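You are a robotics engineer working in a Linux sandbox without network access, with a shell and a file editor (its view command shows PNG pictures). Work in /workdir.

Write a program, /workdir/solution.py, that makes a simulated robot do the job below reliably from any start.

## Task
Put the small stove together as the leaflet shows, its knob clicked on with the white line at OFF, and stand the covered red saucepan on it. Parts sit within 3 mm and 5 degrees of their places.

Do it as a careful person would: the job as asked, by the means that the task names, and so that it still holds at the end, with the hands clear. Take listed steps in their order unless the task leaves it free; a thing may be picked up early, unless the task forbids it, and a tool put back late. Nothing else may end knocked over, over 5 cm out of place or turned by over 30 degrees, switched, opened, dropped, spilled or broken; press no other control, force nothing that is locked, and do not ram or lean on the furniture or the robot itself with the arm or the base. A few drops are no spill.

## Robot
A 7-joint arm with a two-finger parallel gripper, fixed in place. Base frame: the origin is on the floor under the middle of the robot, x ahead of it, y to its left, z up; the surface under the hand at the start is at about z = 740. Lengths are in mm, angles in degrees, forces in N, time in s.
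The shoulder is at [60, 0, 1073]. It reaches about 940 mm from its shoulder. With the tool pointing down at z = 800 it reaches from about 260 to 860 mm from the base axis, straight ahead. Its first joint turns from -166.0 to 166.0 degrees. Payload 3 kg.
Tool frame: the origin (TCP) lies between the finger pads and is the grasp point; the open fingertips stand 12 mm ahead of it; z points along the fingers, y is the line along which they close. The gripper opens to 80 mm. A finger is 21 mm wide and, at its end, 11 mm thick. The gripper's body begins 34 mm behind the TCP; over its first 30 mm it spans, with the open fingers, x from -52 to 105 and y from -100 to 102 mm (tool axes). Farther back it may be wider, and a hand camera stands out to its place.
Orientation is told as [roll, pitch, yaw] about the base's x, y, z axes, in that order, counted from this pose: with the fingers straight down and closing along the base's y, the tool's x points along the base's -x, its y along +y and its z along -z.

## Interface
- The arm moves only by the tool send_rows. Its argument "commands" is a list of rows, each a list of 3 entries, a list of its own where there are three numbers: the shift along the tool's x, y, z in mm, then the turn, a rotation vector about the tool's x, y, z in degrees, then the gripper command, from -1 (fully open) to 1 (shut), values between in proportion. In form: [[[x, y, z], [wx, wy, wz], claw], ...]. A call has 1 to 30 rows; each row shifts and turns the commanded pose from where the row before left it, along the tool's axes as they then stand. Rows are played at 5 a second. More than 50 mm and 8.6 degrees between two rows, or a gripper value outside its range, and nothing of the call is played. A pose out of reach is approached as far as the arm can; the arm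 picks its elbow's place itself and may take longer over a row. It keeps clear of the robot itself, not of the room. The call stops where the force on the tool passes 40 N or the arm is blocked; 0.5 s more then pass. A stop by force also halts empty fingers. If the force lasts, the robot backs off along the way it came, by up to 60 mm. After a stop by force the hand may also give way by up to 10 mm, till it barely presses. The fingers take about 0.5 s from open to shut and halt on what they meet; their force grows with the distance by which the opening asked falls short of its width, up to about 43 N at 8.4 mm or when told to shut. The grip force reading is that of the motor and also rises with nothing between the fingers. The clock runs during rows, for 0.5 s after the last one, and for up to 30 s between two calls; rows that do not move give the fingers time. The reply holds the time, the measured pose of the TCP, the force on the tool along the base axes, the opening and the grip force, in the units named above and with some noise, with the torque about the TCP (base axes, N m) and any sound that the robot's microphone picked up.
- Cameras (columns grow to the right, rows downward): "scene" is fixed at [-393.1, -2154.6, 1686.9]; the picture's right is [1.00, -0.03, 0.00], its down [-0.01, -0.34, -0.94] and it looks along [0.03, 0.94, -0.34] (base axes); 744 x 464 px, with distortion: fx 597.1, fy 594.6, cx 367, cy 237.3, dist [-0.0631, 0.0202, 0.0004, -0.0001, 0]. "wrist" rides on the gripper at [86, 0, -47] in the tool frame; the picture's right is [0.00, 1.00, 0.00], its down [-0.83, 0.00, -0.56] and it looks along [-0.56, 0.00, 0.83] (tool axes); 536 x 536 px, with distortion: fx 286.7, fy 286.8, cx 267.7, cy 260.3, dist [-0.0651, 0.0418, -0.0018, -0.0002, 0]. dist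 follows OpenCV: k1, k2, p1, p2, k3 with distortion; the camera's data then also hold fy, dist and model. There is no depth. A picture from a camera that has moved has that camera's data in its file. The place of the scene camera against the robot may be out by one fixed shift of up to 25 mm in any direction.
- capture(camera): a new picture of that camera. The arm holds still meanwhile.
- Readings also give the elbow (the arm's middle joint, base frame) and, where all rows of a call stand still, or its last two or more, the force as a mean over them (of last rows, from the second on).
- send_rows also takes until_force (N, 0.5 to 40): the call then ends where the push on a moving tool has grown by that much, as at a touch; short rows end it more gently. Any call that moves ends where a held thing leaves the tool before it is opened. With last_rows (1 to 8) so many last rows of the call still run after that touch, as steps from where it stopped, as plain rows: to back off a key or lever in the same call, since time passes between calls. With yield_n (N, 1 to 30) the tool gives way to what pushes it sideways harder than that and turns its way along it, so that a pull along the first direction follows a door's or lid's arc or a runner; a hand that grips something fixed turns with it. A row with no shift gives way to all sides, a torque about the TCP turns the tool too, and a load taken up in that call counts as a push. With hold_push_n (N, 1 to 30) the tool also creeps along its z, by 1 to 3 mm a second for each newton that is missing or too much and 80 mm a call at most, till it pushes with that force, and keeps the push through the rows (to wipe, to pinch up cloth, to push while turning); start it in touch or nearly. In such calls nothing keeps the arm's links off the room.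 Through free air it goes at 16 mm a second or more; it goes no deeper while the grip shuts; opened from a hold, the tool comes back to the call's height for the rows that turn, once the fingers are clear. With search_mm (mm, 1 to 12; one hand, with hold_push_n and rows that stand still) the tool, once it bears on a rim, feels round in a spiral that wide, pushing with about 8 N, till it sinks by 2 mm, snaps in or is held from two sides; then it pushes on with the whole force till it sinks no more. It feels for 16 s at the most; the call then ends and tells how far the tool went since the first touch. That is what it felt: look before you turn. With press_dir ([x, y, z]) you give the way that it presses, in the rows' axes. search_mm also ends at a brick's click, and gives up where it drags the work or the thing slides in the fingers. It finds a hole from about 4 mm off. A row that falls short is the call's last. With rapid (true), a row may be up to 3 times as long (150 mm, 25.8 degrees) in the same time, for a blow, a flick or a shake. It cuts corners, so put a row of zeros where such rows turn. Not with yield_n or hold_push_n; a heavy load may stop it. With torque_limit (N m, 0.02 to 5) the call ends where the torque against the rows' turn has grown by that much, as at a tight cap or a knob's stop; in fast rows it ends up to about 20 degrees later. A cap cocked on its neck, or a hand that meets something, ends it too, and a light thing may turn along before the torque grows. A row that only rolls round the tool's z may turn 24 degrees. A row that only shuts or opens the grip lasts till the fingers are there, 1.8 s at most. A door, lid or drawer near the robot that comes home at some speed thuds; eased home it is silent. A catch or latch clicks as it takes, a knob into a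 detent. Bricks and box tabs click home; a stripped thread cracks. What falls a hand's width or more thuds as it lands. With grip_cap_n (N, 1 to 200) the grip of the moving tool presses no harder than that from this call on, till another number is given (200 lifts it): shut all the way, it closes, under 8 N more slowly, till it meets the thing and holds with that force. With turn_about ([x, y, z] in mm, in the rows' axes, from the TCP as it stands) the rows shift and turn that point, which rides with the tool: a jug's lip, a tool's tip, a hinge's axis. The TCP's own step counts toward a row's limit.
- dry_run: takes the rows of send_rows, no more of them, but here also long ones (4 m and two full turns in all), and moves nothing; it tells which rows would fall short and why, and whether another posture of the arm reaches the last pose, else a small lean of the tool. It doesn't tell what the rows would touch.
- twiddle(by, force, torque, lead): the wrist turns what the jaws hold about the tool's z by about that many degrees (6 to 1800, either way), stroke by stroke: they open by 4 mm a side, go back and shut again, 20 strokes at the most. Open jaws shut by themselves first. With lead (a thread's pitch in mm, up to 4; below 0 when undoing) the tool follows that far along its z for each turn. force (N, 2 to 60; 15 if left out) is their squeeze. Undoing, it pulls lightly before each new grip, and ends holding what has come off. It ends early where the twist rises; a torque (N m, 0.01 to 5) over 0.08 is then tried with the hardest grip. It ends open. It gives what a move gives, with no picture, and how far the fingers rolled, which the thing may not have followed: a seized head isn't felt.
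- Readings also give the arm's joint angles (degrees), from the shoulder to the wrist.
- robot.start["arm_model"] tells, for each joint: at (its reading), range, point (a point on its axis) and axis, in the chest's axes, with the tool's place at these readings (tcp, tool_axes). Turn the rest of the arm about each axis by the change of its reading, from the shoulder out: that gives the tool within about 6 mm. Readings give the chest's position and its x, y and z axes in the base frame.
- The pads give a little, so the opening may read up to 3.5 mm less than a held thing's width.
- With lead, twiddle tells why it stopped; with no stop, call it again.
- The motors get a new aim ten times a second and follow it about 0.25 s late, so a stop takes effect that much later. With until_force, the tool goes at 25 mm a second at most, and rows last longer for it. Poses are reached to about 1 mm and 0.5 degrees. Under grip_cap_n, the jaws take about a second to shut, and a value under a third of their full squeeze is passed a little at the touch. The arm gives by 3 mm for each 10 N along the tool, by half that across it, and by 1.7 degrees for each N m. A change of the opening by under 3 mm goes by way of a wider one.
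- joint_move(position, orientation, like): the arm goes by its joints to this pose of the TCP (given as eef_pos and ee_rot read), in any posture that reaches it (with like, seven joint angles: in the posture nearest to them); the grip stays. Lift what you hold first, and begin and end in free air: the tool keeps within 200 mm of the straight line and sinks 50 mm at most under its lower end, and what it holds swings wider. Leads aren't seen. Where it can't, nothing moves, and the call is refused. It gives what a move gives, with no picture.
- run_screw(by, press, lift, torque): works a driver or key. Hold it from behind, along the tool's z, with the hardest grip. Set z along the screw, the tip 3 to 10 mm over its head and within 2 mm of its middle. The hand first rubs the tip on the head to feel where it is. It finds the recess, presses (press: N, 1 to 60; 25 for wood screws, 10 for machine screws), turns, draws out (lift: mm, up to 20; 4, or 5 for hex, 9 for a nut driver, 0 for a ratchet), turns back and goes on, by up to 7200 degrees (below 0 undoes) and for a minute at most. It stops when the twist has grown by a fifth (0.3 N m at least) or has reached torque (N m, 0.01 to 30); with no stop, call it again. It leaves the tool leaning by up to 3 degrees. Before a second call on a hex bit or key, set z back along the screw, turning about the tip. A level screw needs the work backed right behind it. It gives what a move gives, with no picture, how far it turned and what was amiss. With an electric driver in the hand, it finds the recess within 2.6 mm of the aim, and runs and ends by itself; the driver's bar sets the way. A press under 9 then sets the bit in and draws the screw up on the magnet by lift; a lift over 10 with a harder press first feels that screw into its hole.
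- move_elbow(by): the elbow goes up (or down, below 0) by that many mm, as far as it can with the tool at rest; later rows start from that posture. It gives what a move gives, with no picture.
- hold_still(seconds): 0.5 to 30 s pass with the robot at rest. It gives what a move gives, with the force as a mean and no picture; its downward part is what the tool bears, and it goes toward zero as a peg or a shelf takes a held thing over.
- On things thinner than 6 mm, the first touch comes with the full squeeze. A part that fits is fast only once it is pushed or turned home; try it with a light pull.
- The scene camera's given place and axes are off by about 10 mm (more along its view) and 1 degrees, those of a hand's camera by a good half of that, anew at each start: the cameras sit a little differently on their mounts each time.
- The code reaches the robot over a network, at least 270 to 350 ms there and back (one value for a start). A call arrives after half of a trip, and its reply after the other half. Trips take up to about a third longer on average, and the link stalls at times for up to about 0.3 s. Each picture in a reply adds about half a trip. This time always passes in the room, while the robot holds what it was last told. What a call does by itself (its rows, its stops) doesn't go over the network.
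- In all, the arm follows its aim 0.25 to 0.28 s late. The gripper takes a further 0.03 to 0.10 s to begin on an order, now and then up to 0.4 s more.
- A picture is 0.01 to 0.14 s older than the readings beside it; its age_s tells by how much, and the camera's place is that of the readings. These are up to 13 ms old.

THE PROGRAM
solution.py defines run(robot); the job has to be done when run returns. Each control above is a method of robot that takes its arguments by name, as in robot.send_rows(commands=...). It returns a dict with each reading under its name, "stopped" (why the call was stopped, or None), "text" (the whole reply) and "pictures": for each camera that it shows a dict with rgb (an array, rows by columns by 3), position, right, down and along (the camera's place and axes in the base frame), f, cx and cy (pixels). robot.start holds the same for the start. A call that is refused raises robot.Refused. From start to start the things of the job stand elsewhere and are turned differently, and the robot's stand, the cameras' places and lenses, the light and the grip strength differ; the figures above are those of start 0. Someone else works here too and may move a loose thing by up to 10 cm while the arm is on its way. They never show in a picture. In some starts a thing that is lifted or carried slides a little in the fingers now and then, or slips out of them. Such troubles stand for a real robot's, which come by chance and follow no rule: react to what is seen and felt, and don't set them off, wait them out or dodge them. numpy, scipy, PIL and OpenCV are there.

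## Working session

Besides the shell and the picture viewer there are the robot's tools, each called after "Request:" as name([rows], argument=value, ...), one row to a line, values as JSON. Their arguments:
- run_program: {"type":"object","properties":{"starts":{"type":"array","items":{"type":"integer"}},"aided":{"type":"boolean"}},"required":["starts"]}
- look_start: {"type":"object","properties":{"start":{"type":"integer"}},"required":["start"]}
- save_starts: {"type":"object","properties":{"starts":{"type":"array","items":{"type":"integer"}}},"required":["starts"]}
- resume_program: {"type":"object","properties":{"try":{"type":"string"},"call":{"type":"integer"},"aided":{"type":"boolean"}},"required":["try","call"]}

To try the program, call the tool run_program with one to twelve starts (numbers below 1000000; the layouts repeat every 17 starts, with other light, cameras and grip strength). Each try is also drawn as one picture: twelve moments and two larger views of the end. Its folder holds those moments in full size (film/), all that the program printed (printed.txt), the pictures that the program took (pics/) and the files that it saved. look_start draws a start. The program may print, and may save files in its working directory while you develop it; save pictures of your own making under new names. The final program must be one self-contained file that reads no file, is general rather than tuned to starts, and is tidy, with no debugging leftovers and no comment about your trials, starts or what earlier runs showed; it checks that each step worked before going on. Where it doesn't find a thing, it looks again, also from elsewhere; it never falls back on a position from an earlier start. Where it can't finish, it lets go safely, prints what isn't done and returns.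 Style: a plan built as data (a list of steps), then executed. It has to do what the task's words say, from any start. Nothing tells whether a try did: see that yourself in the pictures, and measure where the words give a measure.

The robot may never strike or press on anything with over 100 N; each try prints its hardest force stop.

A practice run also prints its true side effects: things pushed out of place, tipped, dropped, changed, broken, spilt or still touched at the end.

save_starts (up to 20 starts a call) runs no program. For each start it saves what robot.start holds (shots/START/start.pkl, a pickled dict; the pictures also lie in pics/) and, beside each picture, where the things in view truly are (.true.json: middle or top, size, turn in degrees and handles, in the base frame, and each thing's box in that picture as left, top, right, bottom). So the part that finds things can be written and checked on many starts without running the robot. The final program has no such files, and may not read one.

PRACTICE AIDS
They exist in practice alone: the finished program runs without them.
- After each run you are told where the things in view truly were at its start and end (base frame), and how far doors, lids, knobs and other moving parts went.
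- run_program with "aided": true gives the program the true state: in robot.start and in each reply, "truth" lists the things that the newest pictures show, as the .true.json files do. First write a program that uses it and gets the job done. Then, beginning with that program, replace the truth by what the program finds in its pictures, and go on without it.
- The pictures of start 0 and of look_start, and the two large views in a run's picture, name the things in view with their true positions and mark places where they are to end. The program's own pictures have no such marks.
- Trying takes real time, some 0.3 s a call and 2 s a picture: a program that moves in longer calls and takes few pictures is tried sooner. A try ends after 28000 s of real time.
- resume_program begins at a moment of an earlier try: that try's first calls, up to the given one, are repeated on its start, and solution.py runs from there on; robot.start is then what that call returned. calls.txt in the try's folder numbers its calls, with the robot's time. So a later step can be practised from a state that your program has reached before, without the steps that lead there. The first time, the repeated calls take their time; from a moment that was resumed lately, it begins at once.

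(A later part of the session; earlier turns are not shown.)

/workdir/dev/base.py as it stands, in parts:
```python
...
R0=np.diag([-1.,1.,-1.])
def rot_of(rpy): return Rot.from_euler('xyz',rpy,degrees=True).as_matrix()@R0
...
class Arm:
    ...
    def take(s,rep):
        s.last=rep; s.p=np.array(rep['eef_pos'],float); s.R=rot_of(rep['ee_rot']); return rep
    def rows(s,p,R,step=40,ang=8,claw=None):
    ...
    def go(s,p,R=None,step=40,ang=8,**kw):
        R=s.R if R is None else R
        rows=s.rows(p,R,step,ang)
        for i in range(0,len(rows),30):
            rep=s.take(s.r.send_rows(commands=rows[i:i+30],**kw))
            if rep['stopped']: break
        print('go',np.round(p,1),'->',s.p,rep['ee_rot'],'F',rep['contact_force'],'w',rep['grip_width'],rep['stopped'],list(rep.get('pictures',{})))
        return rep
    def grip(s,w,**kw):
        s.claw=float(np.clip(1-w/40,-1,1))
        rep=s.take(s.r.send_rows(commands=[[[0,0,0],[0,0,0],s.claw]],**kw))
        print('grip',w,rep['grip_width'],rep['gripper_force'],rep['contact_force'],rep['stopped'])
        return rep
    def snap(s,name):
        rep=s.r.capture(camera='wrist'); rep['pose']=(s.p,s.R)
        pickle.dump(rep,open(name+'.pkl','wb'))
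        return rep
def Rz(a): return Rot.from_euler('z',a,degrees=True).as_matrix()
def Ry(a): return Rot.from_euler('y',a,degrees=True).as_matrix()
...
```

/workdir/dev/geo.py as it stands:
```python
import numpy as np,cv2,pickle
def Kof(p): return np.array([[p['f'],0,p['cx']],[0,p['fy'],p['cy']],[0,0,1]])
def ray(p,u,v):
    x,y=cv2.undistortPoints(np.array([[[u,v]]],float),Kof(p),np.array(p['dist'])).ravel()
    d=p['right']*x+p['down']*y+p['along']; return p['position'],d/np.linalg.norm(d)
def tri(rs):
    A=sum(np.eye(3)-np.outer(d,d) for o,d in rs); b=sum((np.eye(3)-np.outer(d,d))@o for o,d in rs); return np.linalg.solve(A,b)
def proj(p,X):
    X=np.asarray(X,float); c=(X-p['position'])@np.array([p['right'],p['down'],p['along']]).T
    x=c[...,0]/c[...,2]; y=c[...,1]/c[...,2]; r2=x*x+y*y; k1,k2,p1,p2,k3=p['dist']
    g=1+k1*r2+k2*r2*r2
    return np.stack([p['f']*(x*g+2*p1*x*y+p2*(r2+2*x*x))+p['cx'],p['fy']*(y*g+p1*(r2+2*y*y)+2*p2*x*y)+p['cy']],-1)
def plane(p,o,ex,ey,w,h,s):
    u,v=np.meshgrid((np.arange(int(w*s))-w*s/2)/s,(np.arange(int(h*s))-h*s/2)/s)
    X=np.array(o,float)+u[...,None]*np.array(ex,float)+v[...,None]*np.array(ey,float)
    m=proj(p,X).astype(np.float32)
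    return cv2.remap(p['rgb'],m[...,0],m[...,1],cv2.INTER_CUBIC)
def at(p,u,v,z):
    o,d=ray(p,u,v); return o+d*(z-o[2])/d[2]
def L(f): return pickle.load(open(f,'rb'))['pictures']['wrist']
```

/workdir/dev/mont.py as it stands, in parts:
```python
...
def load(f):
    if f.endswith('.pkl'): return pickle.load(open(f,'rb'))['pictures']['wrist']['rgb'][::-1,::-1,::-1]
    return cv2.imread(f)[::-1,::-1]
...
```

View /workdir/pics/b.png

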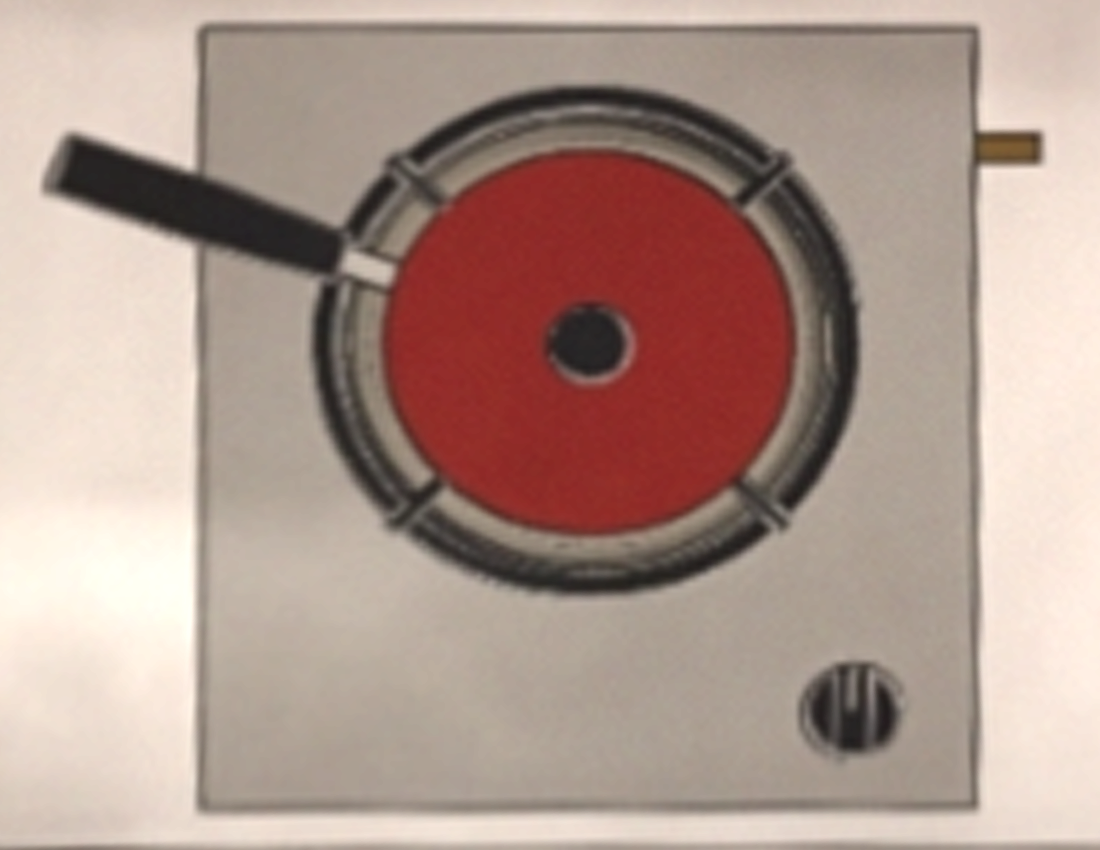

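View /workdir/pics/a.png

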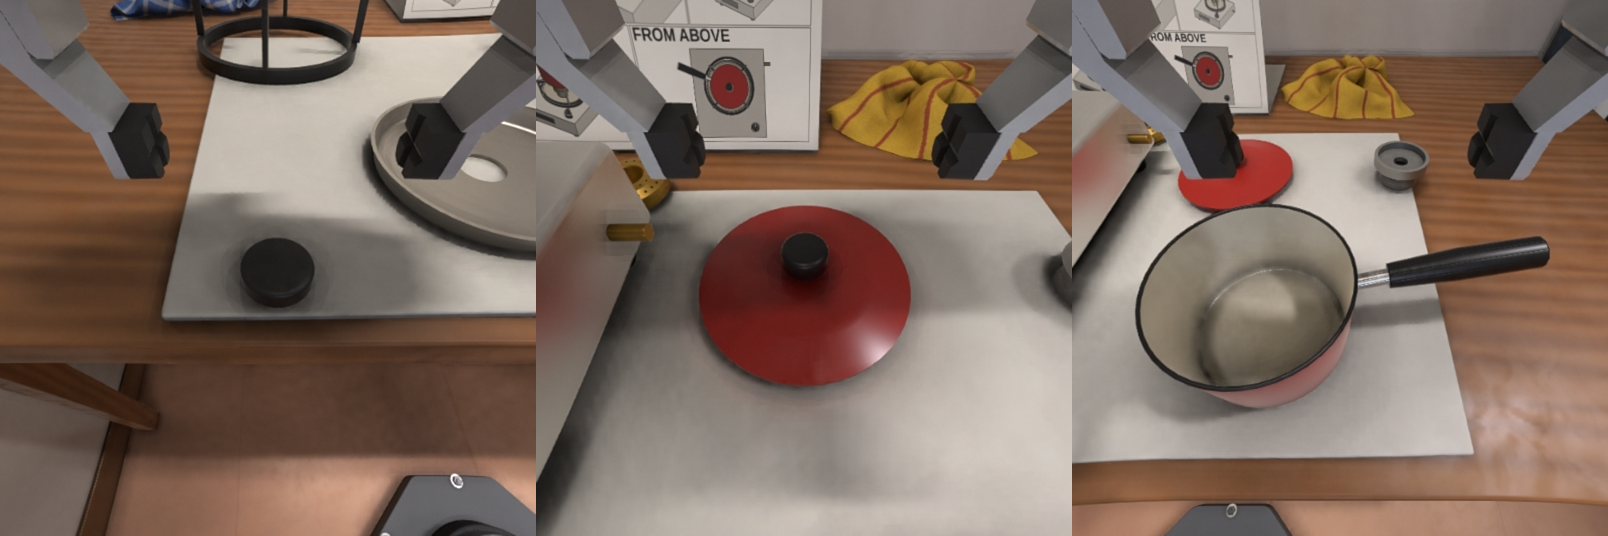

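```bash
cd /workdir; python3 - <<'EOF'
import pickle,numpy as np
np.set_printoptions(precision=3,suppress=True,linewidth=200)
import sys; sys.path.insert(0,'dev')
from base import *
for s in range(17):
    d=pickle.load(open(f'shots/{s}/start.pkl','rb')); p=d['pictures']['wrist']; R=rot_of(d['ee_rot'])
    print(s,d['chest position'],R.T@(p['position']-d['eef_pos']),R.T@p['along'],R.T@p['right'],p['f'],p['fy'],p['cx'],p['cy'],p['dist'],d['pictures']['scene']['along'],d['pictures']['scene']['f'])
EOF
cat dev/base.py > solution.py; cat >> solution.py <<'EOF'
def run(robot):
    a=Arm(robot)
    sc=robot.start['pictures']['scene']
    P=np.array([620,-250,1200.])
    h=np.degrees(np.arctan2(*(P-sc['position'])[[1,0]]))
    print(h)
    for k,(yaw,tilt) in enumerate([(h-180,0),(h-90,0),(h-270,0),(h-180,-20),(h-225,0)]):
        a.go(P,Rz(yaw)@R0@Ry(tilt))
        for i in range(3):
            r=a.take(robot.hold_still(seconds=0.5)); print('  ',r['eef_pos'],r['ee_rot'])
        for i in range(2): a.go(P,Rz(yaw)@R0@Ry(tilt))
        r=robot.capture(camera='scene'); r['pose']=(a.p,a.R); pickle.dump(r,open(f's{k}.pkl','wb'))
        if k in (0,3):
            a.grip(0); a.snap(f'w{k}');r=robot.capture(camera='scene'); r['pose']=(a.p,a.R); pickle.dump(r,open(f'c{k}.pkl','wb')); a.grip(80)
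    print(robot.dry_run(commands=[[[0,0,900],[0,0,0],-1]]))
EOF
```

```text
0 [0.1, -0.0, 1072.9] [ 85.901  -0.45  -47.1  ] [-0.562 -0.     0.827] [-0.002  1.    -0.001] 286.7 286.8 267.7 260.3 [-0.065  0.042 -0.002 -0.     0.   ] [ 0.031  0.938 -0.345] 597.1
1 [-0.1, -0.2, 1073.0] [ 85.3  -0.5 -47.4] [-0.562 -0.     0.827] [0.001 1.    0.001] 286.7 286.8 267.7 260.3 [-0.065  0.042 -0.002 -0.     0.   ] [ 0.188  0.959 -0.212] 395.9
2 [-0.1, 0.0, 1073.1] [ 85.5   0.4 -47.3] [-0.564 -0.     0.826] [-0.002  1.    -0.001] 286.7 286.8 267.7 260.3 [-0.065  0.042 -0.002 -0.     0.   ] [-0.399  0.809 -0.432] 468.0
3 [0.2, 0.1, 1073.1] [ 85.3   0.4 -47.3] [-0.562  0.001  0.827] [-0.001  1.    -0.002] 286.7 286.8 267.7 260.3 [-0.065  0.042 -0.002 -0.     0.   ] [-0.716  0.583 -0.385] 384.8
4 [-0.2, -0.1, 1073.1] [ 85.2  -0.1 -47.2] [-0.561 -0.001  0.828] [-0.     1.     0.001] 286.7 286.8 267.7 260.3 [-0.065  0.042 -0.002 -0.     0.   ] [-0.61   0.709 -0.354] 378.8
5 [-0.2, -0.1, 1073.0] [ 85.5  -0.7 -47.4] [-0.561 -0.001  0.828] [0.001 1.    0.001] 286.7 286.8 267.7 260.3 [-0.065  0.042 -0.002 -0.     0.   ] [-0.669  0.572 -0.475] 393.7
6 [0.0, 0.0, 1072.9] [ 85.1     0.049 -47.5  ] [-0.563 -0.001  0.827] [-0.002  1.    -0.001] 286.7 286.8 267.7 260.3 [-0.065  0.042 -0.002 -0.     0.   ] [-0.197  0.931 -0.306] 348.4
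7 [0.1, -0.2, 1072.9] [ 86.3   0.5 -47.3] [-0.562  0.001  0.827] [ 0.     1.    -0.001] 286.7 286.8 267.7 260.3 [-0.065  0.042 -0.002 -0.     0.   ] [ 0.27   0.906 -0.325] 383.3
8 [0.0, 0.2, 1073.1] [ 85.1   0.1 -47.3] [-0.563  0.002  0.827] [-0.     1.    -0.002] 286.7 286.8 267.7 260.3 [-0.065  0.042 -0.002 -0.     0.   ] [-0.762  0.415 -0.497] 364.2
9 [0.3, -0.2, 1073.1] [ 86.3   0.5 -47.3] [-0.561  0.002  0.828] [ 0.002  1.    -0.002] 286.7 286.8 267.7 260.3 [-0.065  0.042 -0.002 -0.     0.   ] [-0.203  0.822 -0.532] 379.6
10 [-0.2, -0.1, 1073.0] [ 85.5   0.6 -47.3] [-0.563 -0.001  0.827] [-0.     1.     0.001] 286.7 286.8 267.7 260.3 [-0.065  0.042 -0.002 -0.     0.   ] [-0.59   0.733 -0.339] 597.5
11 [-0.0, 0.0, 1073.0] [ 85.8  -0.8 -47.4] [-0.563  0.001  0.827] [0.001 1.    0.   ] 286.7 286.8 267.7 260.3 [-0.065  0.042 -0.002 -0.     0.   ] [-0.508  0.791 -0.342] 389.6
12 [-0.0, 0.0, 1072.9] [ 86.6   0.1 -47.2] [-0.561 -0.001  0.827] [-0.001  1.     0.001] 286.7 286.8 267.7 260.3 [-0.065  0.042 -0.002 -0.     0.   ] [-0.565  0.726 -0.392] 458.8
13 [-0.2, -0.1, 1073.1] [ 85.4  -0.6 -47.4] [-0.563 -0.     0.827] [-0.  1.  0.] 286.7 286.8 267.7 260.3 [-0.065  0.042 -0.002 -0.     0.   ] [-0.12   0.881 -0.458] 381.8
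14 [0.0, 0.1, 1073.1] [ 86.1   0.5 -47.2] [-0.562  0.     0.827] [0.001 1.    0.001] 286.7 286.8 267.7 260.3 [-0.065  0.042 -0.002 -0.     0.   ] [-0.092  0.878 -0.47 ] 391.9
15 [-0.2, 0.1, 1073.1] [ 85.4   0.6 -47.2] [-0.562  0.001  0.827] [-0.     1.    -0.001] 286.7 286.8 267.7 260.3 [-0.065  0.042 -0.002 -0.     0.   ] [-0.716  0.655 -0.242] 462.6
16 [-0.0, 0.0, 1072.9] [ 85.4  -0.6 -47.3] [-0.56   0.001  0.829] [ 0.     1.    -0.001] 286.7 286.8 267.7 260.3 [-0.065  0.042 -0.002 -0.     0.   ] [-0.699  0.55  -0.457] 478.8
```

Request:
run_program(starts=[8])

```text
start 8: the program ran to its end; ended at 61 s after 44 calls; force stops 0; side effects: none; picture: runs/005_start8/film.png
truly, at the start (base frame, mm): small steel stove middle [369.0, 464.0, 794.0], turned -45.0 degrees; drip tray middle [140.0, 572.0, 753.0], turned 135.0 degrees; burner base middle [704.0, 167.0, 755.0], turned -135.0 degrees; brass flame ring middle [747.0, 344.0, 756.0], turned -71.0 degrees; burner cap middle [-5.0, 588.0, 754.0], turned 4.0 degrees; small pan support middle [80.0, 806.0, 777.0], turned 70.0 degrees; red saucepan middle [498.0, 215.0, 787.0], turned -45.0 degrees; red saucepan lid middle [579.0, 374.0, 764.0], turned 135.0 degrees; stove knob middle [450.0, 629.0, 760.0], turned -121.0 degrees; white work board middle [358.0, 467.0, 743.0], turned -45.0 degrees
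truly, at the end (base frame, mm): small steel stove middle [369.0, 464.0, 794.0], turned -45.0 degrees; drip tray middle [140.0, 572.0, 753.0], turned 135.0 degrees; burner base middle [704.0, 167.0, 755.0], turned -135.0 degrees; brass flame ring middle [747.0, 344.0, 756.0], turned -71.0 degrees; burner cap middle [-5.0, 588.0, 754.0], turned 4.0 degrees; small pan support middle [80.0, 806.0, 777.0], turned 70.0 degrees; red saucepan middle [498.0, 215.0, 787.0], turned -45.0 degrees; red saucepan lid middle [579.0, 374.0, 764.0], turned 135.0 degrees; stove knob middle [450.0, 629.0, 760.0], turned -121.0 degrees
20. -250. 1200.] -> [ 620.6 -249.5 1199.3] [0.0, 0.0, -42.7] F [0.4, 0.6, -0.9] w 79.9 None []
go [ 620. -250. 1200.] -> [ 620.6 -249.4 1200.6] [0.0, 0.0, -42.7] F [0.2, -0.1, 0.7] w 79.9 None []
grip 0 0.0 18.3 [1.1, 0.0, 0.3] None
grip 80 79.9 0.1 [-0.2, -0.4, 0.9] None
go [ 620. -250. 1200.] -> [ 621.3 -249.9 1202. ] [0.1, 0.1, 47.5] F [-0.6, -0.2, 0.1] w 79.9 None []
   [621.3, -249.9, 1201.7] [0.1, 0.1, 47.3]
   [621.3, -249.9, 1201.7] [0.1, 0.1, 47.3]
   [621.3, -249.9, 1201.7] [0.1, 0.1, 47.3]
go [ 620. -250. 1200.] -> [ 619.9 -249.8 1199.9] [0.1, 0.1, 47.3] F [0.0, -0.4, 1.2] w 79.9 None []
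go [ 620. -250. 1200.] -> [ 619.7 -249.6 1199.4] [-0.3, 0.0, 47.3] F [0.4, -0.5, 0.0] w 79.9 None []
go [ 620. -250. 1200.] -> [ 619.5 -250.8 1199.6] [0.1, 0.3, -133.0] F [0.2, -0.4, 0.8] w 79.9 None []
   [619.4, -250.9, 1199.6] [0.1, 0.3, -132.8]
   [619.4, -250.9, 1199.6] [0.1, 0.3, -132.8]
   [619.4, -250.9, 1199.6] [0.1, 0.3, -132.8]
go [ 620. -250. 1200.] -> [ 619.9 -249.8 1199.4] [-0.2, -0.3, -132.8] F [0.7, -0.2, 0.5] w 79.9 None []
go [ 620. -250. 1200.] -> [ 620.  -249.8 1200.1] [0.1, 0.3, -132.3] F [0.6, 0.6, -0.8] w 79.9 None []
go [ 620. -250. 1200.] -> [ 620.9 -249.3 1199.9] [0.0, -19.8, -42.8] F [0.2, 0.2, 0.4] w 79.9 None []
   [620.8, -249.5, 1200.1] [0.0, -19.8, -43.0]
   [620.8, -249.5, 1200.1] [0.0, -19.8, -43.0]
   [620.8, -249.6, 1200.1] [0.0, -19.8, -43.0]
go [ 620. -250. 1200.] -> [ 619.5 -250.  1200.2] [0.0, -19.8, -42.5] F [-0.1, 0.0, -0.3] w 79.9 None []
go [ 620. -250. 1200.] -> [ 620.4 -250.  1200.2] [0.2, -20.3, -42.5] F [0.3, 0.1, -0.4] w 79.9 None []
grip 0 0.0 14.4 [0.4, 0.0, -0.1] None
grip 80 79.9 0.1 [0.6, -1.0, -0.6] None
go [ 620. -250. 1200.] -> [ 620.  -250.7 1200.5] [-0.3, -0.2, -88.0] F [0.4, -0.4, 0.1] w 79.9 None []
   [619.6, -250.3, 1199.9] [-0.3, -0.2, -87.9]
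   [619.7, -250.2, 1199.9] [-0.3, -0.2, -87.9]
   [619.7, -250.2, 1199.9] [-0.3, -0.2, -87.9]
go [ 620. -250. 1200.] -> [ 620.2 -249.2 1201. ] [0.4, 0.0, -87.9] F [-0.5, 0.4, -0.8] w 79.9 None []
go [ 620. -250. 1200.] -> [ 620.  -251.4 1199.2] [0.0, 0.3, -87.4] F [-0.5, -0.1, -0.3] w 79.9 None []
{'stopped': None, 'text': 'would fall short: row 1 (row 1: joint 2 at its end (1 is at the shoulder); short by 114.0 mm and 0.0 degrees; no clear posture reaches the last pose from here)', 'would fall short': 'row 1 (row 1: joint 2 at its end (1 is at the shoulder); short by 114.0 mm and 0.0 degrees; no clear posture reaches the last pose from here)', 'pictures': {}}
```

```bash
cd /workdir; python3 - <<'EOF'
import sys; sys.path.insert(0,'dev')
from geo import *
out=[]
for n in ['s0','c0','s1','s2','s4','s3']:
    r=pickle.load(open(f'runs/005_start8/{n}.pkl','rb')); p=r['pictures']['scene']; P,R=r['pose']
    d=P-p['position']; d[2]=0; d/=np.linalg.norm(d); ex=np.array([d[1],-d[0],0])
    im=plane(p,P+[0,0,90],ex,[0,0,-1],300,300,1.8).copy()
    for k in range(-3,4):
        cv2.line(im,(270+k*90,0),(270+k*90,540),(255,255,0),1); cv2.line(im,(0,432+k*90-90),(540,432+k*90-90),(255,255,0),1)
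    out.append(im)
cv2.imwrite('pics/a.png',np.vstack([np.hstack(out[:3]),np.hstack(out[3:])])[:,:,::-1])
EOF
```

```text
(no output)
```

View /workdir/pics/a.png

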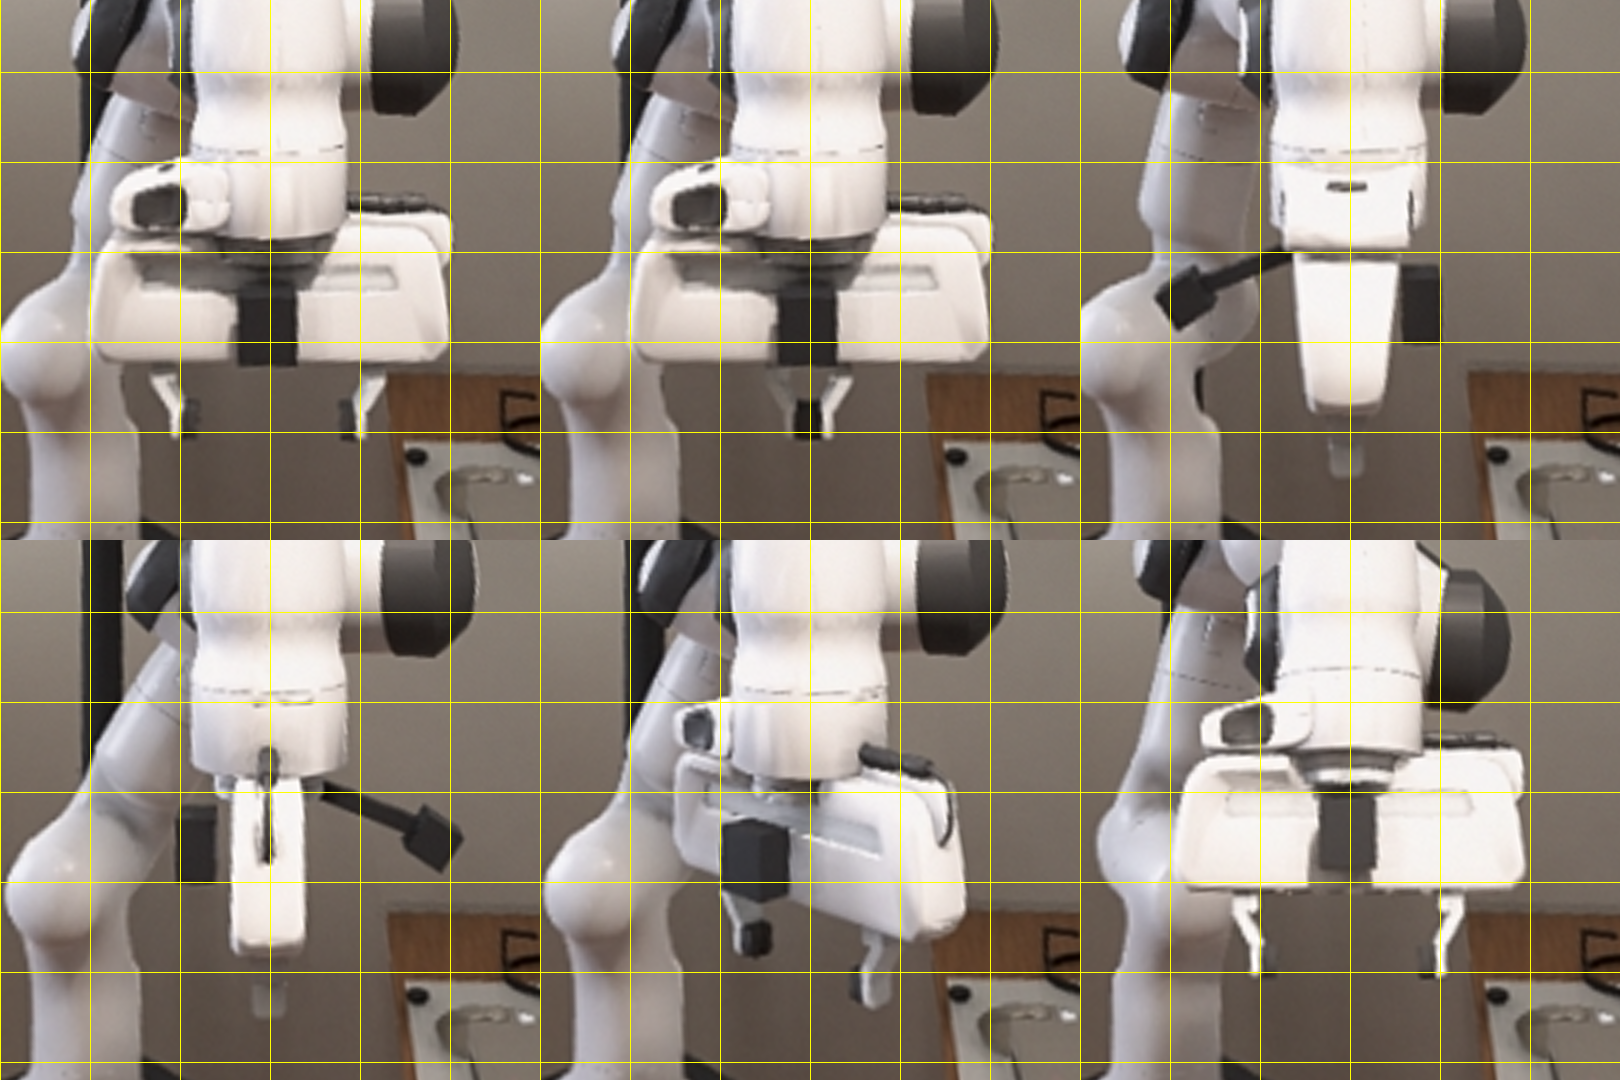

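```bash
cd /workdir; cat > dev/ba.py <<'EOF'
import sys; sys.path.insert(0,'dev')
from geo import *
from scipy.spatial.transform import Rotation as Rot
from scipy.optimize import least_squares
np.set_printoptions(precision=3,suppress=True,linewidth=200)
def feats(p):
    g=cv2.cvtColor(p['rgb'],cv2.COLOR_RGB2GRAY)
    m=np.full(g.shape,255,np.uint8); m[335:,:190]=0; m[335:,345:]=0; m[505:]=0
    k,d=cv2.SIFT_create(contrastThreshold=0.015,enable_precise_upscale=True).detectAndCompute(g,m)
    return np.array([x.pt for x in k]),d
def pairs(P):
    F=[feats(p) for p in P]; out=[]
    for i in range(len(P)):
        for j in range(i):
            ms=cv2.BFMatcher().knnMatch(F[i][1],F[j][1],k=2)
            for a,b in ms:
                if a.distance<0.7*b.distance: out.append((i,j,*F[i][0][a.queryIdx],*F[j][0][a.trainIdx]))
    return np.array(out)
def solve(P,M,intr=False):
    C=np.array([p['position'] for p in P]); A=np.array([[p['right'],p['down'],p['along']] for p in P]).transpose(0,2,1)
    i,j=M[:,0].astype(int),M[:,1].astype(int)
    def res(x,full=False):
        K=Kof(P[0]).copy(); D=np.array(P[0]['dist']).copy()
        if intr: K[0,0]+=x[6];K[1,1]+=x[7];K[0,2]+=x[8];K[1,2]+=x[9];D[0]+=x[10]/100;D[1]+=x[11]/100
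        dR=Rot.from_rotvec(np.radians(x[3:6])).as_matrix()
        def rays(k,uv):
            n=cv2.undistortPoints(uv.reshape(-1,1,2).copy(),K,D).reshape(-1,2); d=np.c_[n,np.ones(len(n))]; d/=np.linalg.norm(d,axis=1)[:,None]
            return C[k]+A[k]@x[:3],np.einsum('nij,nj->ni',A[k]@dR,d)
        o1,d1=rays(i,M[:,2:4]);o2,d2=rays(j,M[:,4:6])
        n=np.cross(d1,d2); nn=np.linalg.norm(n,axis=1); b=o2-o1
        t1=np.sum(np.cross(b,d2)*n,1)/nn**2; t2=np.sum(np.cross(b,d1)*n,1)/nn**2
        r=np.sum(b*n,1)/nn/np.hypot(t1,t2)*287
        if full: return r,o1+d1*t1[:,None],t1,t2
        return r
    x=np.zeros(12 if intr else 6)
    for th in (10,3,1):
        r,X,t1,t2=res(x,True); ok=(abs(r)<th)&(t1>50)&(t2>50)&(X[:,2]>720)&(X[:,2]<1020)
        s=least_squares(lambda x:np.r_[res(x)[ok],x*.02],x,loss='soft_l1',f_scale=th/5); x=s.x
    print(ok.sum(),x,'rms',np.std(res(x)[ok]),np.median(abs(res(x)[ok])),'sd',np.sqrt(np.diag(np.linalg.inv(s.jac.T@s.jac)))*.25)
    return x
if __name__=='__main__':
    P3=[L(f'runs/003_start0/leaf{k}.pkl') for k in range(9)]; P4=[L(f'runs/004_start0/leaf{k}.pkl') for k in range(18)]
    for P in (P3,P4,P3+P4):
        M=pairs(P); solve(P,M); solve(P,M,True)
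EOF
time python3 dev/ba.py
```

```text
3370 [32.112 -1.871  2.677 -0.477  0.204 -0.215] rms 0.23058902796685782 0.12153724266992652 sd [4.563 0.233 0.11  0.02  0.011 0.004]
3373 [39.318 -1.295  2.223 -0.294  0.21  -0.215  0.712 -0.22   0.348 -0.599  0.009  0.036] rms 0.22581997390717876 0.11384335555705241 sd [5.059 0.351 0.279 0.067 0.014 0.004 0.293 0.281 0.122 0.3   0.091 0.07 ]
1324 [17.186  1.757  0.485 -0.163  0.209 -0.265] rms 0.24751215651203445 0.1433546856331609 sd [2.457 0.237 0.091 0.015 0.014 0.004]
1324 [11.494  0.53  -0.262 -0.052  0.252 -0.265  1.008  1.325  0.395 -1.912 -0.203  0.278] rms 0.2401825609398913 0.1283173098237813 sd [4.136 0.435 0.273 0.034 0.022 0.004 0.562 0.547 0.132 0.397 0.186 0.176]
7667 [ 8.238  0.547  1.155 -0.193  0.328 -0.206] rms 0.26826001733626925 0.16523574968458754 sd [1.604 0.086 0.028 0.005 0.005 0.002]
7667 [30.29  -0.265  1.438 -0.005  0.263 -0.205  0.556 -0.188 -0.256 -1.19  -0.107  0.112] rms 0.25758397878528094 0.1550048827513696 sd [1.974 0.134 0.067 0.016 0.009 0.002 0.091 0.089 0.058 0.094 0.065 0.051]
real	0m17.653s
user	0m27.193s
sys	0m0.921s
```

```bash
cd /workdir; python3 - <<'EOF'
import json,numpy as np,pickle
np.set_printoptions(precision=2,suppress=True,linewidth=200)
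import sys; sys.path.insert(0,'dev')
from base import *
for k in range(6,18):
    r=pickle.load(open(f'runs/004_start0/leaf{k}.pkl','rb')); p=r['pictures']['wrist']; P,R=r['pose']
    print(R.T@(p['position']-P),R.T@p['along']*100,R.T@p['right']*100,end='\n')
for s in range(17):
    t={x['name']:x for x in json.load(open(f'shots/{s}/pics/000_scene.true.json'))['things']}
    t.update({x['name']:x for x in json.load(open(f'shots/{s}/pics/000_wrist.true.json'))['things']})
    st=t.pop('small steel stove'); h=st['yaw']+90; R=Rz(h); o=np.array(st['centre'])+R@[25,10,0]
    print(s,'sh',(R.T@([60,0,0]-o))[:2].round(),*[f"{n.split()[-1][:4]}({(R.T@(x['centre']-o))[0]:.0f},{(R.T@(x['centre']-o))[1]:.0f}|{np.hypot(x['centre'][0]-60,x['centre'][1]):.0f})" for n,x in t.items() if 'board' not in n])
EOF
```

```text
[ 85.37  -0.01 -47.48] [-56.2    0.06  82.71] [ -0.04 100.    -0.1 ]
[ 85.99  -0.67 -47.39] [-56.28   0.05  82.67] [ -0.11 100.    -0.12]
[ 85.43  -0.35 -47.5 ] [-56.26  -0.06  82.67] [ -0.14 100.    -0.02]
[ 86.     0.1  -47.73] [-56.35   0.11  82.61] [ -0.08 100.    -0.19]
[ 85.37  -0.6  -47.36] [-56.31   0.04  82.64] [ -0.18 100.    -0.17]
[ 86.26  -0.45 -47.19] [-56.18   0.03  82.72] [ -0.1  100.    -0.11]
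[ 85.97  -0.34 -47.1 ] [-56.23   0.09  82.69] [ -0.07 100.    -0.15]
[ 85.97  -0.59 -47.63] [-56.17   0.1   82.74] [ -0.08 100.    -0.18]
[ 85.46  -0.7  -47.03] [-56.18  -0.03  82.73] [ -0.13 100.    -0.07]
[ 85.88  -0.38 -46.95] [-56.31   0.    82.63] [ -0.07 100.    -0.04]
[ 85.5  -0.3 -47.2] [-56.25  -0.01  82.68] [ -0.03 100.    -0.01]
[ 85.52  -0.23 -47.35] [-56.26   0.11  82.67] [ -0.09 100.    -0.2 ]
0 sh [-458.  -59.] tray(-109,228|453) base(53,-405|617) ring(148,-84|606) cap(-196,368|501) supp(106,358|702) sauc(-125,-341|436) lid(59,-223|542) knob(146,74|619)
1 sh [-602.  -18.] tray(-110,228|550) base(2,-427|729) ring(119,-381|807) supp(60,327|747) sauc(-110,-277|556) lid(60,-222|693)
2 sh [-469. -110.] tray(-142,293|520) base(102,-430|655) ring(159,-341|669) cap(123,159|650) supp(119,365|756) sauc(-110,-277|396) lid(61,-221|541) knob(-1,164|543) leaf(309,20|789)
3 sh [-627.  -25.] tray(-112,228|574) base(13,-427|755) ring(177,-132|810) supp(97,328|805) sauc(-108,-277|576) lid(87,-261|751) knob(152,195|810)
4 sh [-519.  -97.] tray(-110,228|522) base(144,-378|720) ring(49,-479|685) supp(84,388|774) sauc(-111,-277|446) lid(59,-222|592) knob(164,188|741) leaf(326,28|855)
5 sh [-630. -146.] tray(-109,228|642) base(19,-358|683) ring(108,-381|774) supp(61,327|837) sauc(-110,-276|535) lid(60,-222|694)
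6 sh [-502. -118.] tray(-135,226|503) base(27,-435|617) ring(147,-385|702) supp(82,346|746) sauc(-110,-277|423) lid(35,-221|547) knob(166,100|703)
7 sh [-557.   32.] tray(-111,228|487) base(138,-436|838) ring(54,-409|754) supp(-18,435|673) sauc(-92,-277|558) lid(60,-222|667) knob(7,271|613)
8 sh [-572. -120.] tray(-111,228|578) base(2,-457|665) ring(157,-362|768) cap(-202,342|592) supp(12,436|806) sauc(-110,-277|488) lid(60,-222|640) knob(149,49|740)
9 sh [-443.   18.] tray(-133,255|390) base(-2,-224|502) ring(173,-451|773) cap(-209,412|458) supp(87,361|631) sauc(-147,-355|476) lid(125,-250|628) knob(122,182|588)
10 sh [-569.  -61.] tray(-132,224|522) base(8,-446|694) ring(149,-423|804) supp(78,356|769) sauc(-110,-277|508) lid(60,-222|650) knob(140,32|716)
11 sh [-577.  -83.] tray(-94,213|566) base(6,-435|681) ring(120,-379|757) cap(185,215|818) supp(63,415|810) sauc(-111,-277|505) lid(36,-228|630) knob(104,186|732)
12 sh [-634.    9.] tray(-109,228|569) base(4,-402|758) ring(120,-342|832) supp(116,330|815) sauc(-112,-277|595) lid(59,-223|730) knob(4,172|658)
13 sh [-502.  -18.] tray(-110,228|463) base(7,-448|666) ring(199,-207|726) cap(-148,461|596) supp(99,383|722) sauc(-110,-277|470) lid(60,-222|598) knob(66,163|596)
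14 sh [-502.  -68.] tray(-110,228|491) base(-23,-469|625) ring(77,-446|691) cap(-203,368|529) supp(127,308|733) sauc(-110,-277|444) lid(60,-222|583) knob(186,6|692)
15 sh [-566.   27.] tray(-137,267|492) base(10,-409|723) ring(171,-452|879) supp(99,400|763) sauc(-111,-277|548) lid(108,-250|729) knob(196,78|764)
16 sh [-620.   -4.] tray(-109,228|561) base(20,-337|721) ring(5,-448|767) cap(-162,344|574) supp(110,380|824) sauc(-149,-321|567) lid(58,-222|712) knob(183,-0|803)
```

```bash
cd /workdir; cat dev/base.py > solution.py; cat >> solution.py <<'EOF'
def run(robot):
    a=Arm(robot)
    a.go([500,0,1000],R0)
    def t(name,rows,n=6,**kw):
        print(name)
        for i in range(n):
            rr=rows(i) if callable(rows) else rows
            r=a.take(robot.send_rows(commands=rr,**kw)); c=robot.capture(camera='wrist')['pictures']['wrist'] if name in('zero','z2') else None
            print('  ',r['time'],r['eef_pos'],r['ee_rot'],r['contact_force'],r['moment'], None if c is None else (c['position'],c['along']))
    Z=[[0,0,0],[0,0,0],-1]
    t('zero',[Z])
    t('tiny',lambda i:[[[0,0,0.2*(-1)**i],[0,0,0],-1]])
    t('z2',lambda i:[[[0,0,2*(-1)**i],[0,0,0],-1]])
    t('z20',lambda i:[[[0,0,20*(-1)**i],[0,0,0],-1]])
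    t('z20 in 10',lambda i:[[[0,0,2*(-1)**i],[0,0,0],-1]]*10)
    t('z20 until',lambda i:[[[0,0,20*(-1)**i],[0,0,0],-1]],until_force=5)
    t('z100',lambda i:[[[0,0,20*(-1)**i],[0,0,0],-1]]*5+[Z,Z])
    t('still',[Z]*5,3)
    for i in range(3): print(robot.hold_still(seconds=2)['text'][:150])
EOF
```

```text
(no output)
```

Request:
run_program(starts=[0], aided=true)

```text
start 0: the program ran to its end; ended at 91 s after 61 calls; force stops 0; side effects: none; picture: runs/006_start0/film.png
truly, at the start (base frame, mm): small steel stove middle [492.0, 57.0, 794.0], turned -89.0 degrees; drip tray middle [404.0, 294.0, 753.0], turned 91.0 degrees; burner base middle [577.0, -337.0, 761.0], turned -137.0 degrees; brass flame ring middle [666.0, -14.0, 756.0], turned -180.0 degrees; burner cap middle [314.0, 432.0, 754.0], turned 64.0 degrees; small pan support middle [617.0, 427.0, 778.0], turned 127.0 degrees; red saucepan middle [398.0, -276.0, 787.0], turned -84.0 degrees; red saucepan lid middle [580.0, -154.0, 764.0], turned 91.0 degrees; stove knob middle [662.0, 144.0, 760.0], turned 139.0 degrees; white work board middle [487.0, 67.0, 743.0], turned -89.0 degrees
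truly, at the end (base frame, mm): small steel stove middle [492.0, 57.0, 794.0], turned -89.0 degrees; drip tray middle [404.0, 294.0, 753.0], turned 91.0 degrees; burner base middle [577.0, -337.0, 761.0], turned -137.0 degrees; brass flame ring middle [666.0, -14.0, 756.0], turned -180.0 degrees; burner cap middle [314.0, 432.0, 754.0], turned 64.0 degrees; small pan support middle [617.0, 427.0, 778.0], turned 127.0 degrees; red saucepan middle [398.0, -276.0, 787.0], turned -84.0 degrees; red saucepan lid middle [580.0, -154.0, 764.0], turned 91.0 degrees; stove knob middle [662.0, 144.0, 760.0], turned 139.0 degrees; white work board middle [487.0, 67.0, 743.0], turned -89.0 degrees; leaflet middle [832.0, 44.0, 873.0], turned -91.0 degrees
04, 0.02, 0.02] None
   33.9 [500.4, -0.9, 982.6] [0.0, 0.0, 0.0] [-0.3, 0.1, 0.4] [-0.01, 0.0, 0.03] None
   35.0 [499.6, 0.0, 1000.9] [0.0, 0.0, 0.1] [-0.4, 0.2, -1.6] [0.0, -0.03, -0.01] None
z20 in 10
   37.9 [499.8, -0.5, 979.6] [0.0, 0.0, 0.0] [0.4, -0.1, 0.4] [0.01, -0.01, 0.0] None
   40.8 [499.0, -0.9, 1000.0] [0.0, 0.0, 0.1] [-0.3, 0.3, 0.5] [-0.04, 0.05, -0.01] None
   43.7 [499.8, -0.8, 980.5] [0.0, 0.0, 0.0] [0.3, 0.5, 0.4] [0.0, -0.01, -0.01] None
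   46.6 [500.0, -1.7, 1000.2] [0.0, 0.0, 0.1] [1.0, 0.6, 0.0] [-0.02, -0.02, 0.02] None
   49.5 [499.7, -0.7, 980.2] [0.0, 0.0, 0.1] [-0.5, -0.3, 0.1] [0.0, -0.04, -0.01] None
   52.4 [499.8, -0.8, 999.9] [0.0, 0.0, 0.0] [0.1, 0.4, -0.2] [0.03, 0.02, 0.0] None
z20 until
   54.0 [499.6, -0.3, 979.1] [0.0, 0.0, 0.1] [0.2, 0.3, 0.7] [0.01, 0.03, -0.01] None
   55.7 [499.5, 0.2, 1000.7] [0.0, 0.0, 0.0] [0.2, -0.2, -0.4] [0.0, 0.02, -0.01] None
   57.4 [500.5, 0.5, 980.2] [0.0, 0.1, 0.0] [-0.9, 0.3, -0.6] [-0.01, -0.01, 0.02] None
   59.0 [500.0, 0.5, 1000.1] [0.0, 0.0, 0.1] [-0.6, 0.0, 0.5] [0.01, 0.03, 0.0] None
   60.7 [499.4, -0.5, 980.4] [0.0, 0.0, 0.0] [0.6, -0.2, 0.4] [-0.01, -0.01, 0.03] None
   62.5 [499.7, -1.1, 999.9] [0.0, 0.0, 0.1] [1.0, 0.5, -0.8] [-0.01, 0.04, -0.01] None
z100
   64.7 [500.4, -1.3, 899.7] [0.0, 0.0, 0.0] [-1.2, 0.4, 0.4] [-0.01, -0.04, 0.0] None
   67.0 [500.1, -1.0, 999.4] [0.0, 0.0, 0.0] [-0.2, 0.3, 0.0] [0.01, 0.03, 0.03] None
   69.3 [500.3, -0.1, 899.8] [0.0, 0.0, 0.0] [-0.6, -0.6, 0.2] [0.03, -0.01, 0.04] None
   71.5 [500.9, -2.6, 1000.2] [0.0, 0.0, 0.1] [-0.1, 0.5, 0.1] [0.01, 0.0, -0.02] None
   73.8 [500.6, -1.3, 899.8] [0.0, 0.0, 0.0] [0.3, -0.2, 0.2] [-0.02, 0.02, 0.0] None
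   76.1 [499.7, -1.1, 998.4] [0.0, 0.0, 0.0] [-0.4, 0.2, -0.3] [0.02, 0.02, -0.01] None
still
   78.0 [499.7, -1.1, 998.3] [0.0, 0.0, 0.1] [0.1, -0.3, -0.3] [0.02, 0.01, 0.01] None
   79.9 [499.7, -1.1, 998.3] [0.0, 0.0, 0.1] [0.2, 0.6, 0.2] [0.01, 0.0, 0.01] None
   81.8 [499.7, -1.1, 998.3] [0.0, 0.0, 0.1] [0.2, 0.9, -0.7] [0.0, 0.0, 0.05] None
time: 84.7
eef_pos: [499.7, -1.1, 998.3]
ee_rot: [0.0, 0.0, 0.1]
contact_force: [0.6, -0.5, -0.5]
mean force: [-0.11, -0.07, 0.06]
moment: [0.01, 0.0,
time: 87.6
eef_pos: [499.7, -1.1, 998.3]
ee_rot: [0.0, 0.0, 0.1]
contact_force: [0.1, 0.5, 0.3]
mean force: [0.02, 0.09, -0.17]
moment: [0.01, -0.01, 
time: 90.5
eef_pos: [499.7, -1.1, 998.3]
ee_rot: [0.0, 0.0, 0.1]
contact_force: [-0.2, -0.2, 0.3]
mean force: [-0.02, -0.13, 0.08]
moment: [0.0, 0.03,
```

```bash
cd /workdir; cat runs/006_start0/printed.txt
```

```text
go [ 500    0 1000] -> [5.008e+02 1.000e-01 9.984e+02] [0.0, 0.1, 0.0] F [-0.6, -0.9, -0.3] w 80.0 None []
zero
   3.2 [500.6, 0.5, 998.4] [0.0, 0.0, 0.1] [-0.8, 0.5, 0.0] [-0.02, 0.05, 0.0] (array([4.1530e+02, 1.0000e-01, 1.0457e+03]), array([ 5.621e-01,  5.000e-04, -8.270e-01]))
   4.8 [500.6, 0.5, 998.4] [0.0, 0.0, 0.0] [0.5, 0.5, -0.4] [-0.02, 0.04, -0.02] (array([4.1530e+02, 1.0000e-01, 1.0457e+03]), array([ 5.621e-01,  4.000e-04, -8.270e-01]))
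   6.5 [500.6, 0.5, 998.4] [0.0, 0.0, 0.0] [0.3, -0.2, 1.2] [0.01, -0.02, -0.01] (array([4.1530e+02, 1.0000e-01, 1.0457e+03]), array([ 5.621e-01,  4.000e-04, -8.271e-01]))
   8.3 [500.6, 0.5, 998.4] [0.0, 0.0, 0.0] [0.5, 1.1, -0.4] [-0.02, 0.01, 0.02] (array([4.1530e+02, 1.0000e-01, 1.0457e+03]), array([ 5.621e-01,  4.000e-04, -8.271e-01]))
   10.0 [500.6, 0.5, 998.4] [0.0, 0.0, 0.0] [1.2, 0.6, 0.0] [0.01, 0.02, -0.01] (array([4.1530e+02, 1.0000e-01, 1.0457e+03]), array([ 5.621e-01,  4.000e-04, -8.270e-01]))
   11.6 [500.6, 0.5, 998.4] [0.0, 0.0, 0.0] [-0.5, -0.2, -0.2] [0.01, 0.0, 0.01] (array([4.1530e+02, 1.0000e-01, 1.0457e+03]), array([ 5.621e-01,  5.000e-04, -8.270e-01]))
tiny
   13.3 [500.6, 0.5, 998.4] [0.0, 0.0, 0.0] [-0.1, 0.4, 0.1] [-0.02, -0.01, 0.0] None
   14.4 [499.8, -0.5, 999.3] [0.0, 0.0, 0.0] [0.6, 0.4, -0.5] [-0.01, -0.02, -0.02] None
   15.4 [499.9, -0.4, 999.3] [0.0, 0.0, 0.1] [-0.4, -0.8, 0.6] [-0.05, -0.01, 0.01] None
   16.5 [499.7, -0.3, 1000.6] [0.0, 0.0, 0.1] [-0.4, -0.1, -0.5] [-0.02, -0.03, -0.01] None
   17.6 [500.8, -0.5, 1000.4] [0.0, 0.0, 0.1] [0.7, -0.9, -0.1] [0.02, -0.01, -0.01] None
   18.6 [500.8, -0.4, 1000.5] [0.0, 0.0, 0.1] [-0.3, -1.0, -0.3] [-0.02, -0.01, -0.04] None
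z2
   19.7 [499.9, -0.7, 998.4] [0.0, 0.0, 0.0] [0.3, 0.8, -0.7] [-0.01, 0.01, -0.01] (array([ 4.1410e+02, -9.0000e-01,  1.0458e+03]), array([ 5.621e-01,  5.000e-04, -8.272e-01]))
   21.3 [500.0, -0.4, 1000.5] [0.0, 0.0, 0.0] [1.0, 0.0, 0.0] [0.0, -0.02, -0.02] (array([ 4.1410e+02, -1.0000e+00,  1.0477e+03]), array([ 5.620e-01,  4.000e-04, -8.271e-01]))
   23.0 [499.9, -0.4, 998.4] [0.0, 0.0, 0.1] [0.2, -0.3, -0.3] [0.03, 0.01, 0.01] (array([ 4.1430e+02, -9.0000e-01,  1.0459e+03]), array([ 5.620e-01,  7.000e-04, -8.271e-01]))
   24.6 [499.9, -0.5, 999.8] [0.0, 0.0, 0.1] [-0.7, -1.3, -0.3] [-0.01, 0.01, 0.0] (array([ 4.143e+02, -1.000e+00,  1.047e+03]), array([ 5.618e-01,  8.000e-04, -8.272e-01]))
   26.3 [500.1, -0.4, 998.1] [0.0, 0.0, 0.0] [0.0, 0.5, 0.8] [0.0, 0.01, -0.01] (array([ 4.1420e+02, -1.0000e+00,  1.0452e+03]), array([ 5.619e-01,  7.000e-04, -8.272e-01]))
   27.9 [499.9, -0.5, 1000.3] [0.0, 0.0, 0.1] [-0.7, 0.4, 0.6] [-0.01, 0.01, 0.01] (array([ 414.4,   -1.2, 1047.5]), array([ 5.620e-01,  6.000e-04, -8.271e-01]))
z20
   29.6 [499.8, -0.7, 979.3] [0.0, 0.1, 0.1] [-0.2, -0.5, -0.2] [-0.02, -0.01, 0.0] None
   30.7 [500.2, -0.7, 1000.8] [0.0, 0.0, 0.0] [0.0, -0.6, -0.4] [0.02, 0.01, 0.0] None
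   31.7 [500.4, -0.9, 981.8] [0.0, 0.1, 0.1] [-0.3, 0.0, -0.1] [-0.01, 0.02, 0.01] None
   32.8 [500.3, -0.9, 1002.3] [0.0, 0.0, 0.1] [-0.3, -0.6, -1.2] [-0.04, 0.02, 0.02] None
   33.9 [500.4, -0.9, 982.6] [0.0, 0.0, 0.0] [-0.3, 0.1, 0.4] [-0.01, 0.0, 0.03] None
   35.0 [499.6, 0.0, 1000.9] [0.0, 0.0, 0.1] [-0.4, 0.2, -1.6] [0.0, -0.03, -0.01] None
z20 in 10
   37.9 [499.8, -0.5, 979.6] [0.0, 0.0, 0.0] [0.4, -0.1, 0.4] [0.01, -0.01, 0.0] None
   40.8 [499.0, -0.9, 1000.0] [0.0, 0.0, 0.1] [-0.3, 0.3, 0.5] [-0.04, 0.05, -0.01] None
   43.7 [499.8, -0.8, 980.5] [0.0, 0.0, 0.0] [0.3, 0.5, 0.4] [0.0, -0.01, -0.01] None
   46.6 [500.0, -1.7, 1000.2] [0.0, 0.0, 0.1] [1.0, 0.6, 0.0] [-0.02, -0.02, 0.02] None
   49.5 [499.7, -0.7, 980.2] [0.0, 0.0, 0.1] [-0.5, -0.3, 0.1] [0.0, -0.04, -0.01] None
   52.4 [499.8, -0.8, 999.9] [0.0, 0.0, 0.0] [0.1, 0.4, -0.2] [0.03, 0.02, 0.0] None
z20 until
   54.0 [499.6, -0.3, 979.1] [0.0, 0.0, 0.1] [0.2, 0.3, 0.7] [0.01, 0.03, -0.01] None
   55.7 [499.5, 0.2, 1000.7] [0.0, 0.0, 0.0] [0.2, -0.2, -0.4] [0.0, 0.02, -0.01] None
   57.4 [500.5, 0.5, 980.2] [0.0, 0.1, 0.0] [-0.9, 0.3, -0.6] [-0.01, -0.01, 0.02] None
   59.0 [500.0, 0.5, 1000.1] [0.0, 0.0, 0.1] [-0.6, 0.0, 0.5] [0.01, 0.03, 0.0] None
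   60.7 [499.4, -0.5, 980.4] [0.0, 0.0, 0.0] [0.6, -0.2, 0.4] [-0.01, -0.01, 0.03] None
   62.5 [499.7, -1.1, 999.9] [0.0, 0.0, 0.1] [1.0, 0.5, -0.8] [-0.01, 0.04, -0.01] None
z100
   64.7 [500.4, -1.3, 899.7] [0.0, 0.0, 0.0] [-1.2, 0.4, 0.4] [-0.01, -0.04, 0.0] None
   67.0 [500.1, -1.0, 999.4] [0.0, 0.0, 0.0] [-0.2, 0.3, 0.0] [0.01, 0.03, 0.03] None
   69.3 [500.3, -0.1, 899.8] [0.0, 0.0, 0.0] [-0.6, -0.6, 0.2] [0.03, -0.01, 0.04] None
   71.5 [500.9, -2.6, 1000.2] [0.0, 0.0, 0.1] [-0.1, 0.5, 0.1] [0.01, 0.0, -0.02] None
   73.8 [500.6, -1.3, 899.8] [0.0, 0.0, 0.0] [0.3, -0.2, 0.2] [-0.02, 0.02, 0.0] None
   76.1 [499.7, -1.1, 998.4] [0.0, 0.0, 0.0] [-0.4, 0.2, -0.3] [0.02, 0.02, -0.01] None
still
   78.0 [499.7, -1.1, 998.3] [0.0, 0.0, 0.1] [0.1, -0.3, -0.3] [0.02, 0.01, 0.01] None
   79.9 [499.7, -1.1, 998.3] [0.0, 0.0, 0.1] [0.2, 0.6, 0.2] [0.01, 0.0, 0.01] None
   81.8 [499.7, -1.1, 998.3] [0.0, 0.0, 0.1] [0.2, 0.9, -0.7] [0.0, 0.0, 0.05] None
time: 84.7
eef_pos: [499.7, -1.1, 998.3]
ee_rot: [0.0, 0.0, 0.1]
contact_force: [0.6, -0.5, -0.5]
mean force: [-0.11, -0.07, 0.06]
moment: [0.01, 0.0,
time: 87.6
eef_pos: [499.7, -1.1, 998.3]
ee_rot: [0.0, 0.0, 0.1]
contact_force: [0.1, 0.5, 0.3]
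mean force: [0.02, 0.09, -0.17]
moment: [0.01, -0.01, 
time: 90.5
eef_pos: [499.7, -1.1, 998.3]
ee_rot: [0.0, 0.0, 0.1]
contact_force: [-0.2, -0.2, 0.3]
mean force: [-0.02, -0.13, 0.08]
moment: [0.0, 0.03,
```

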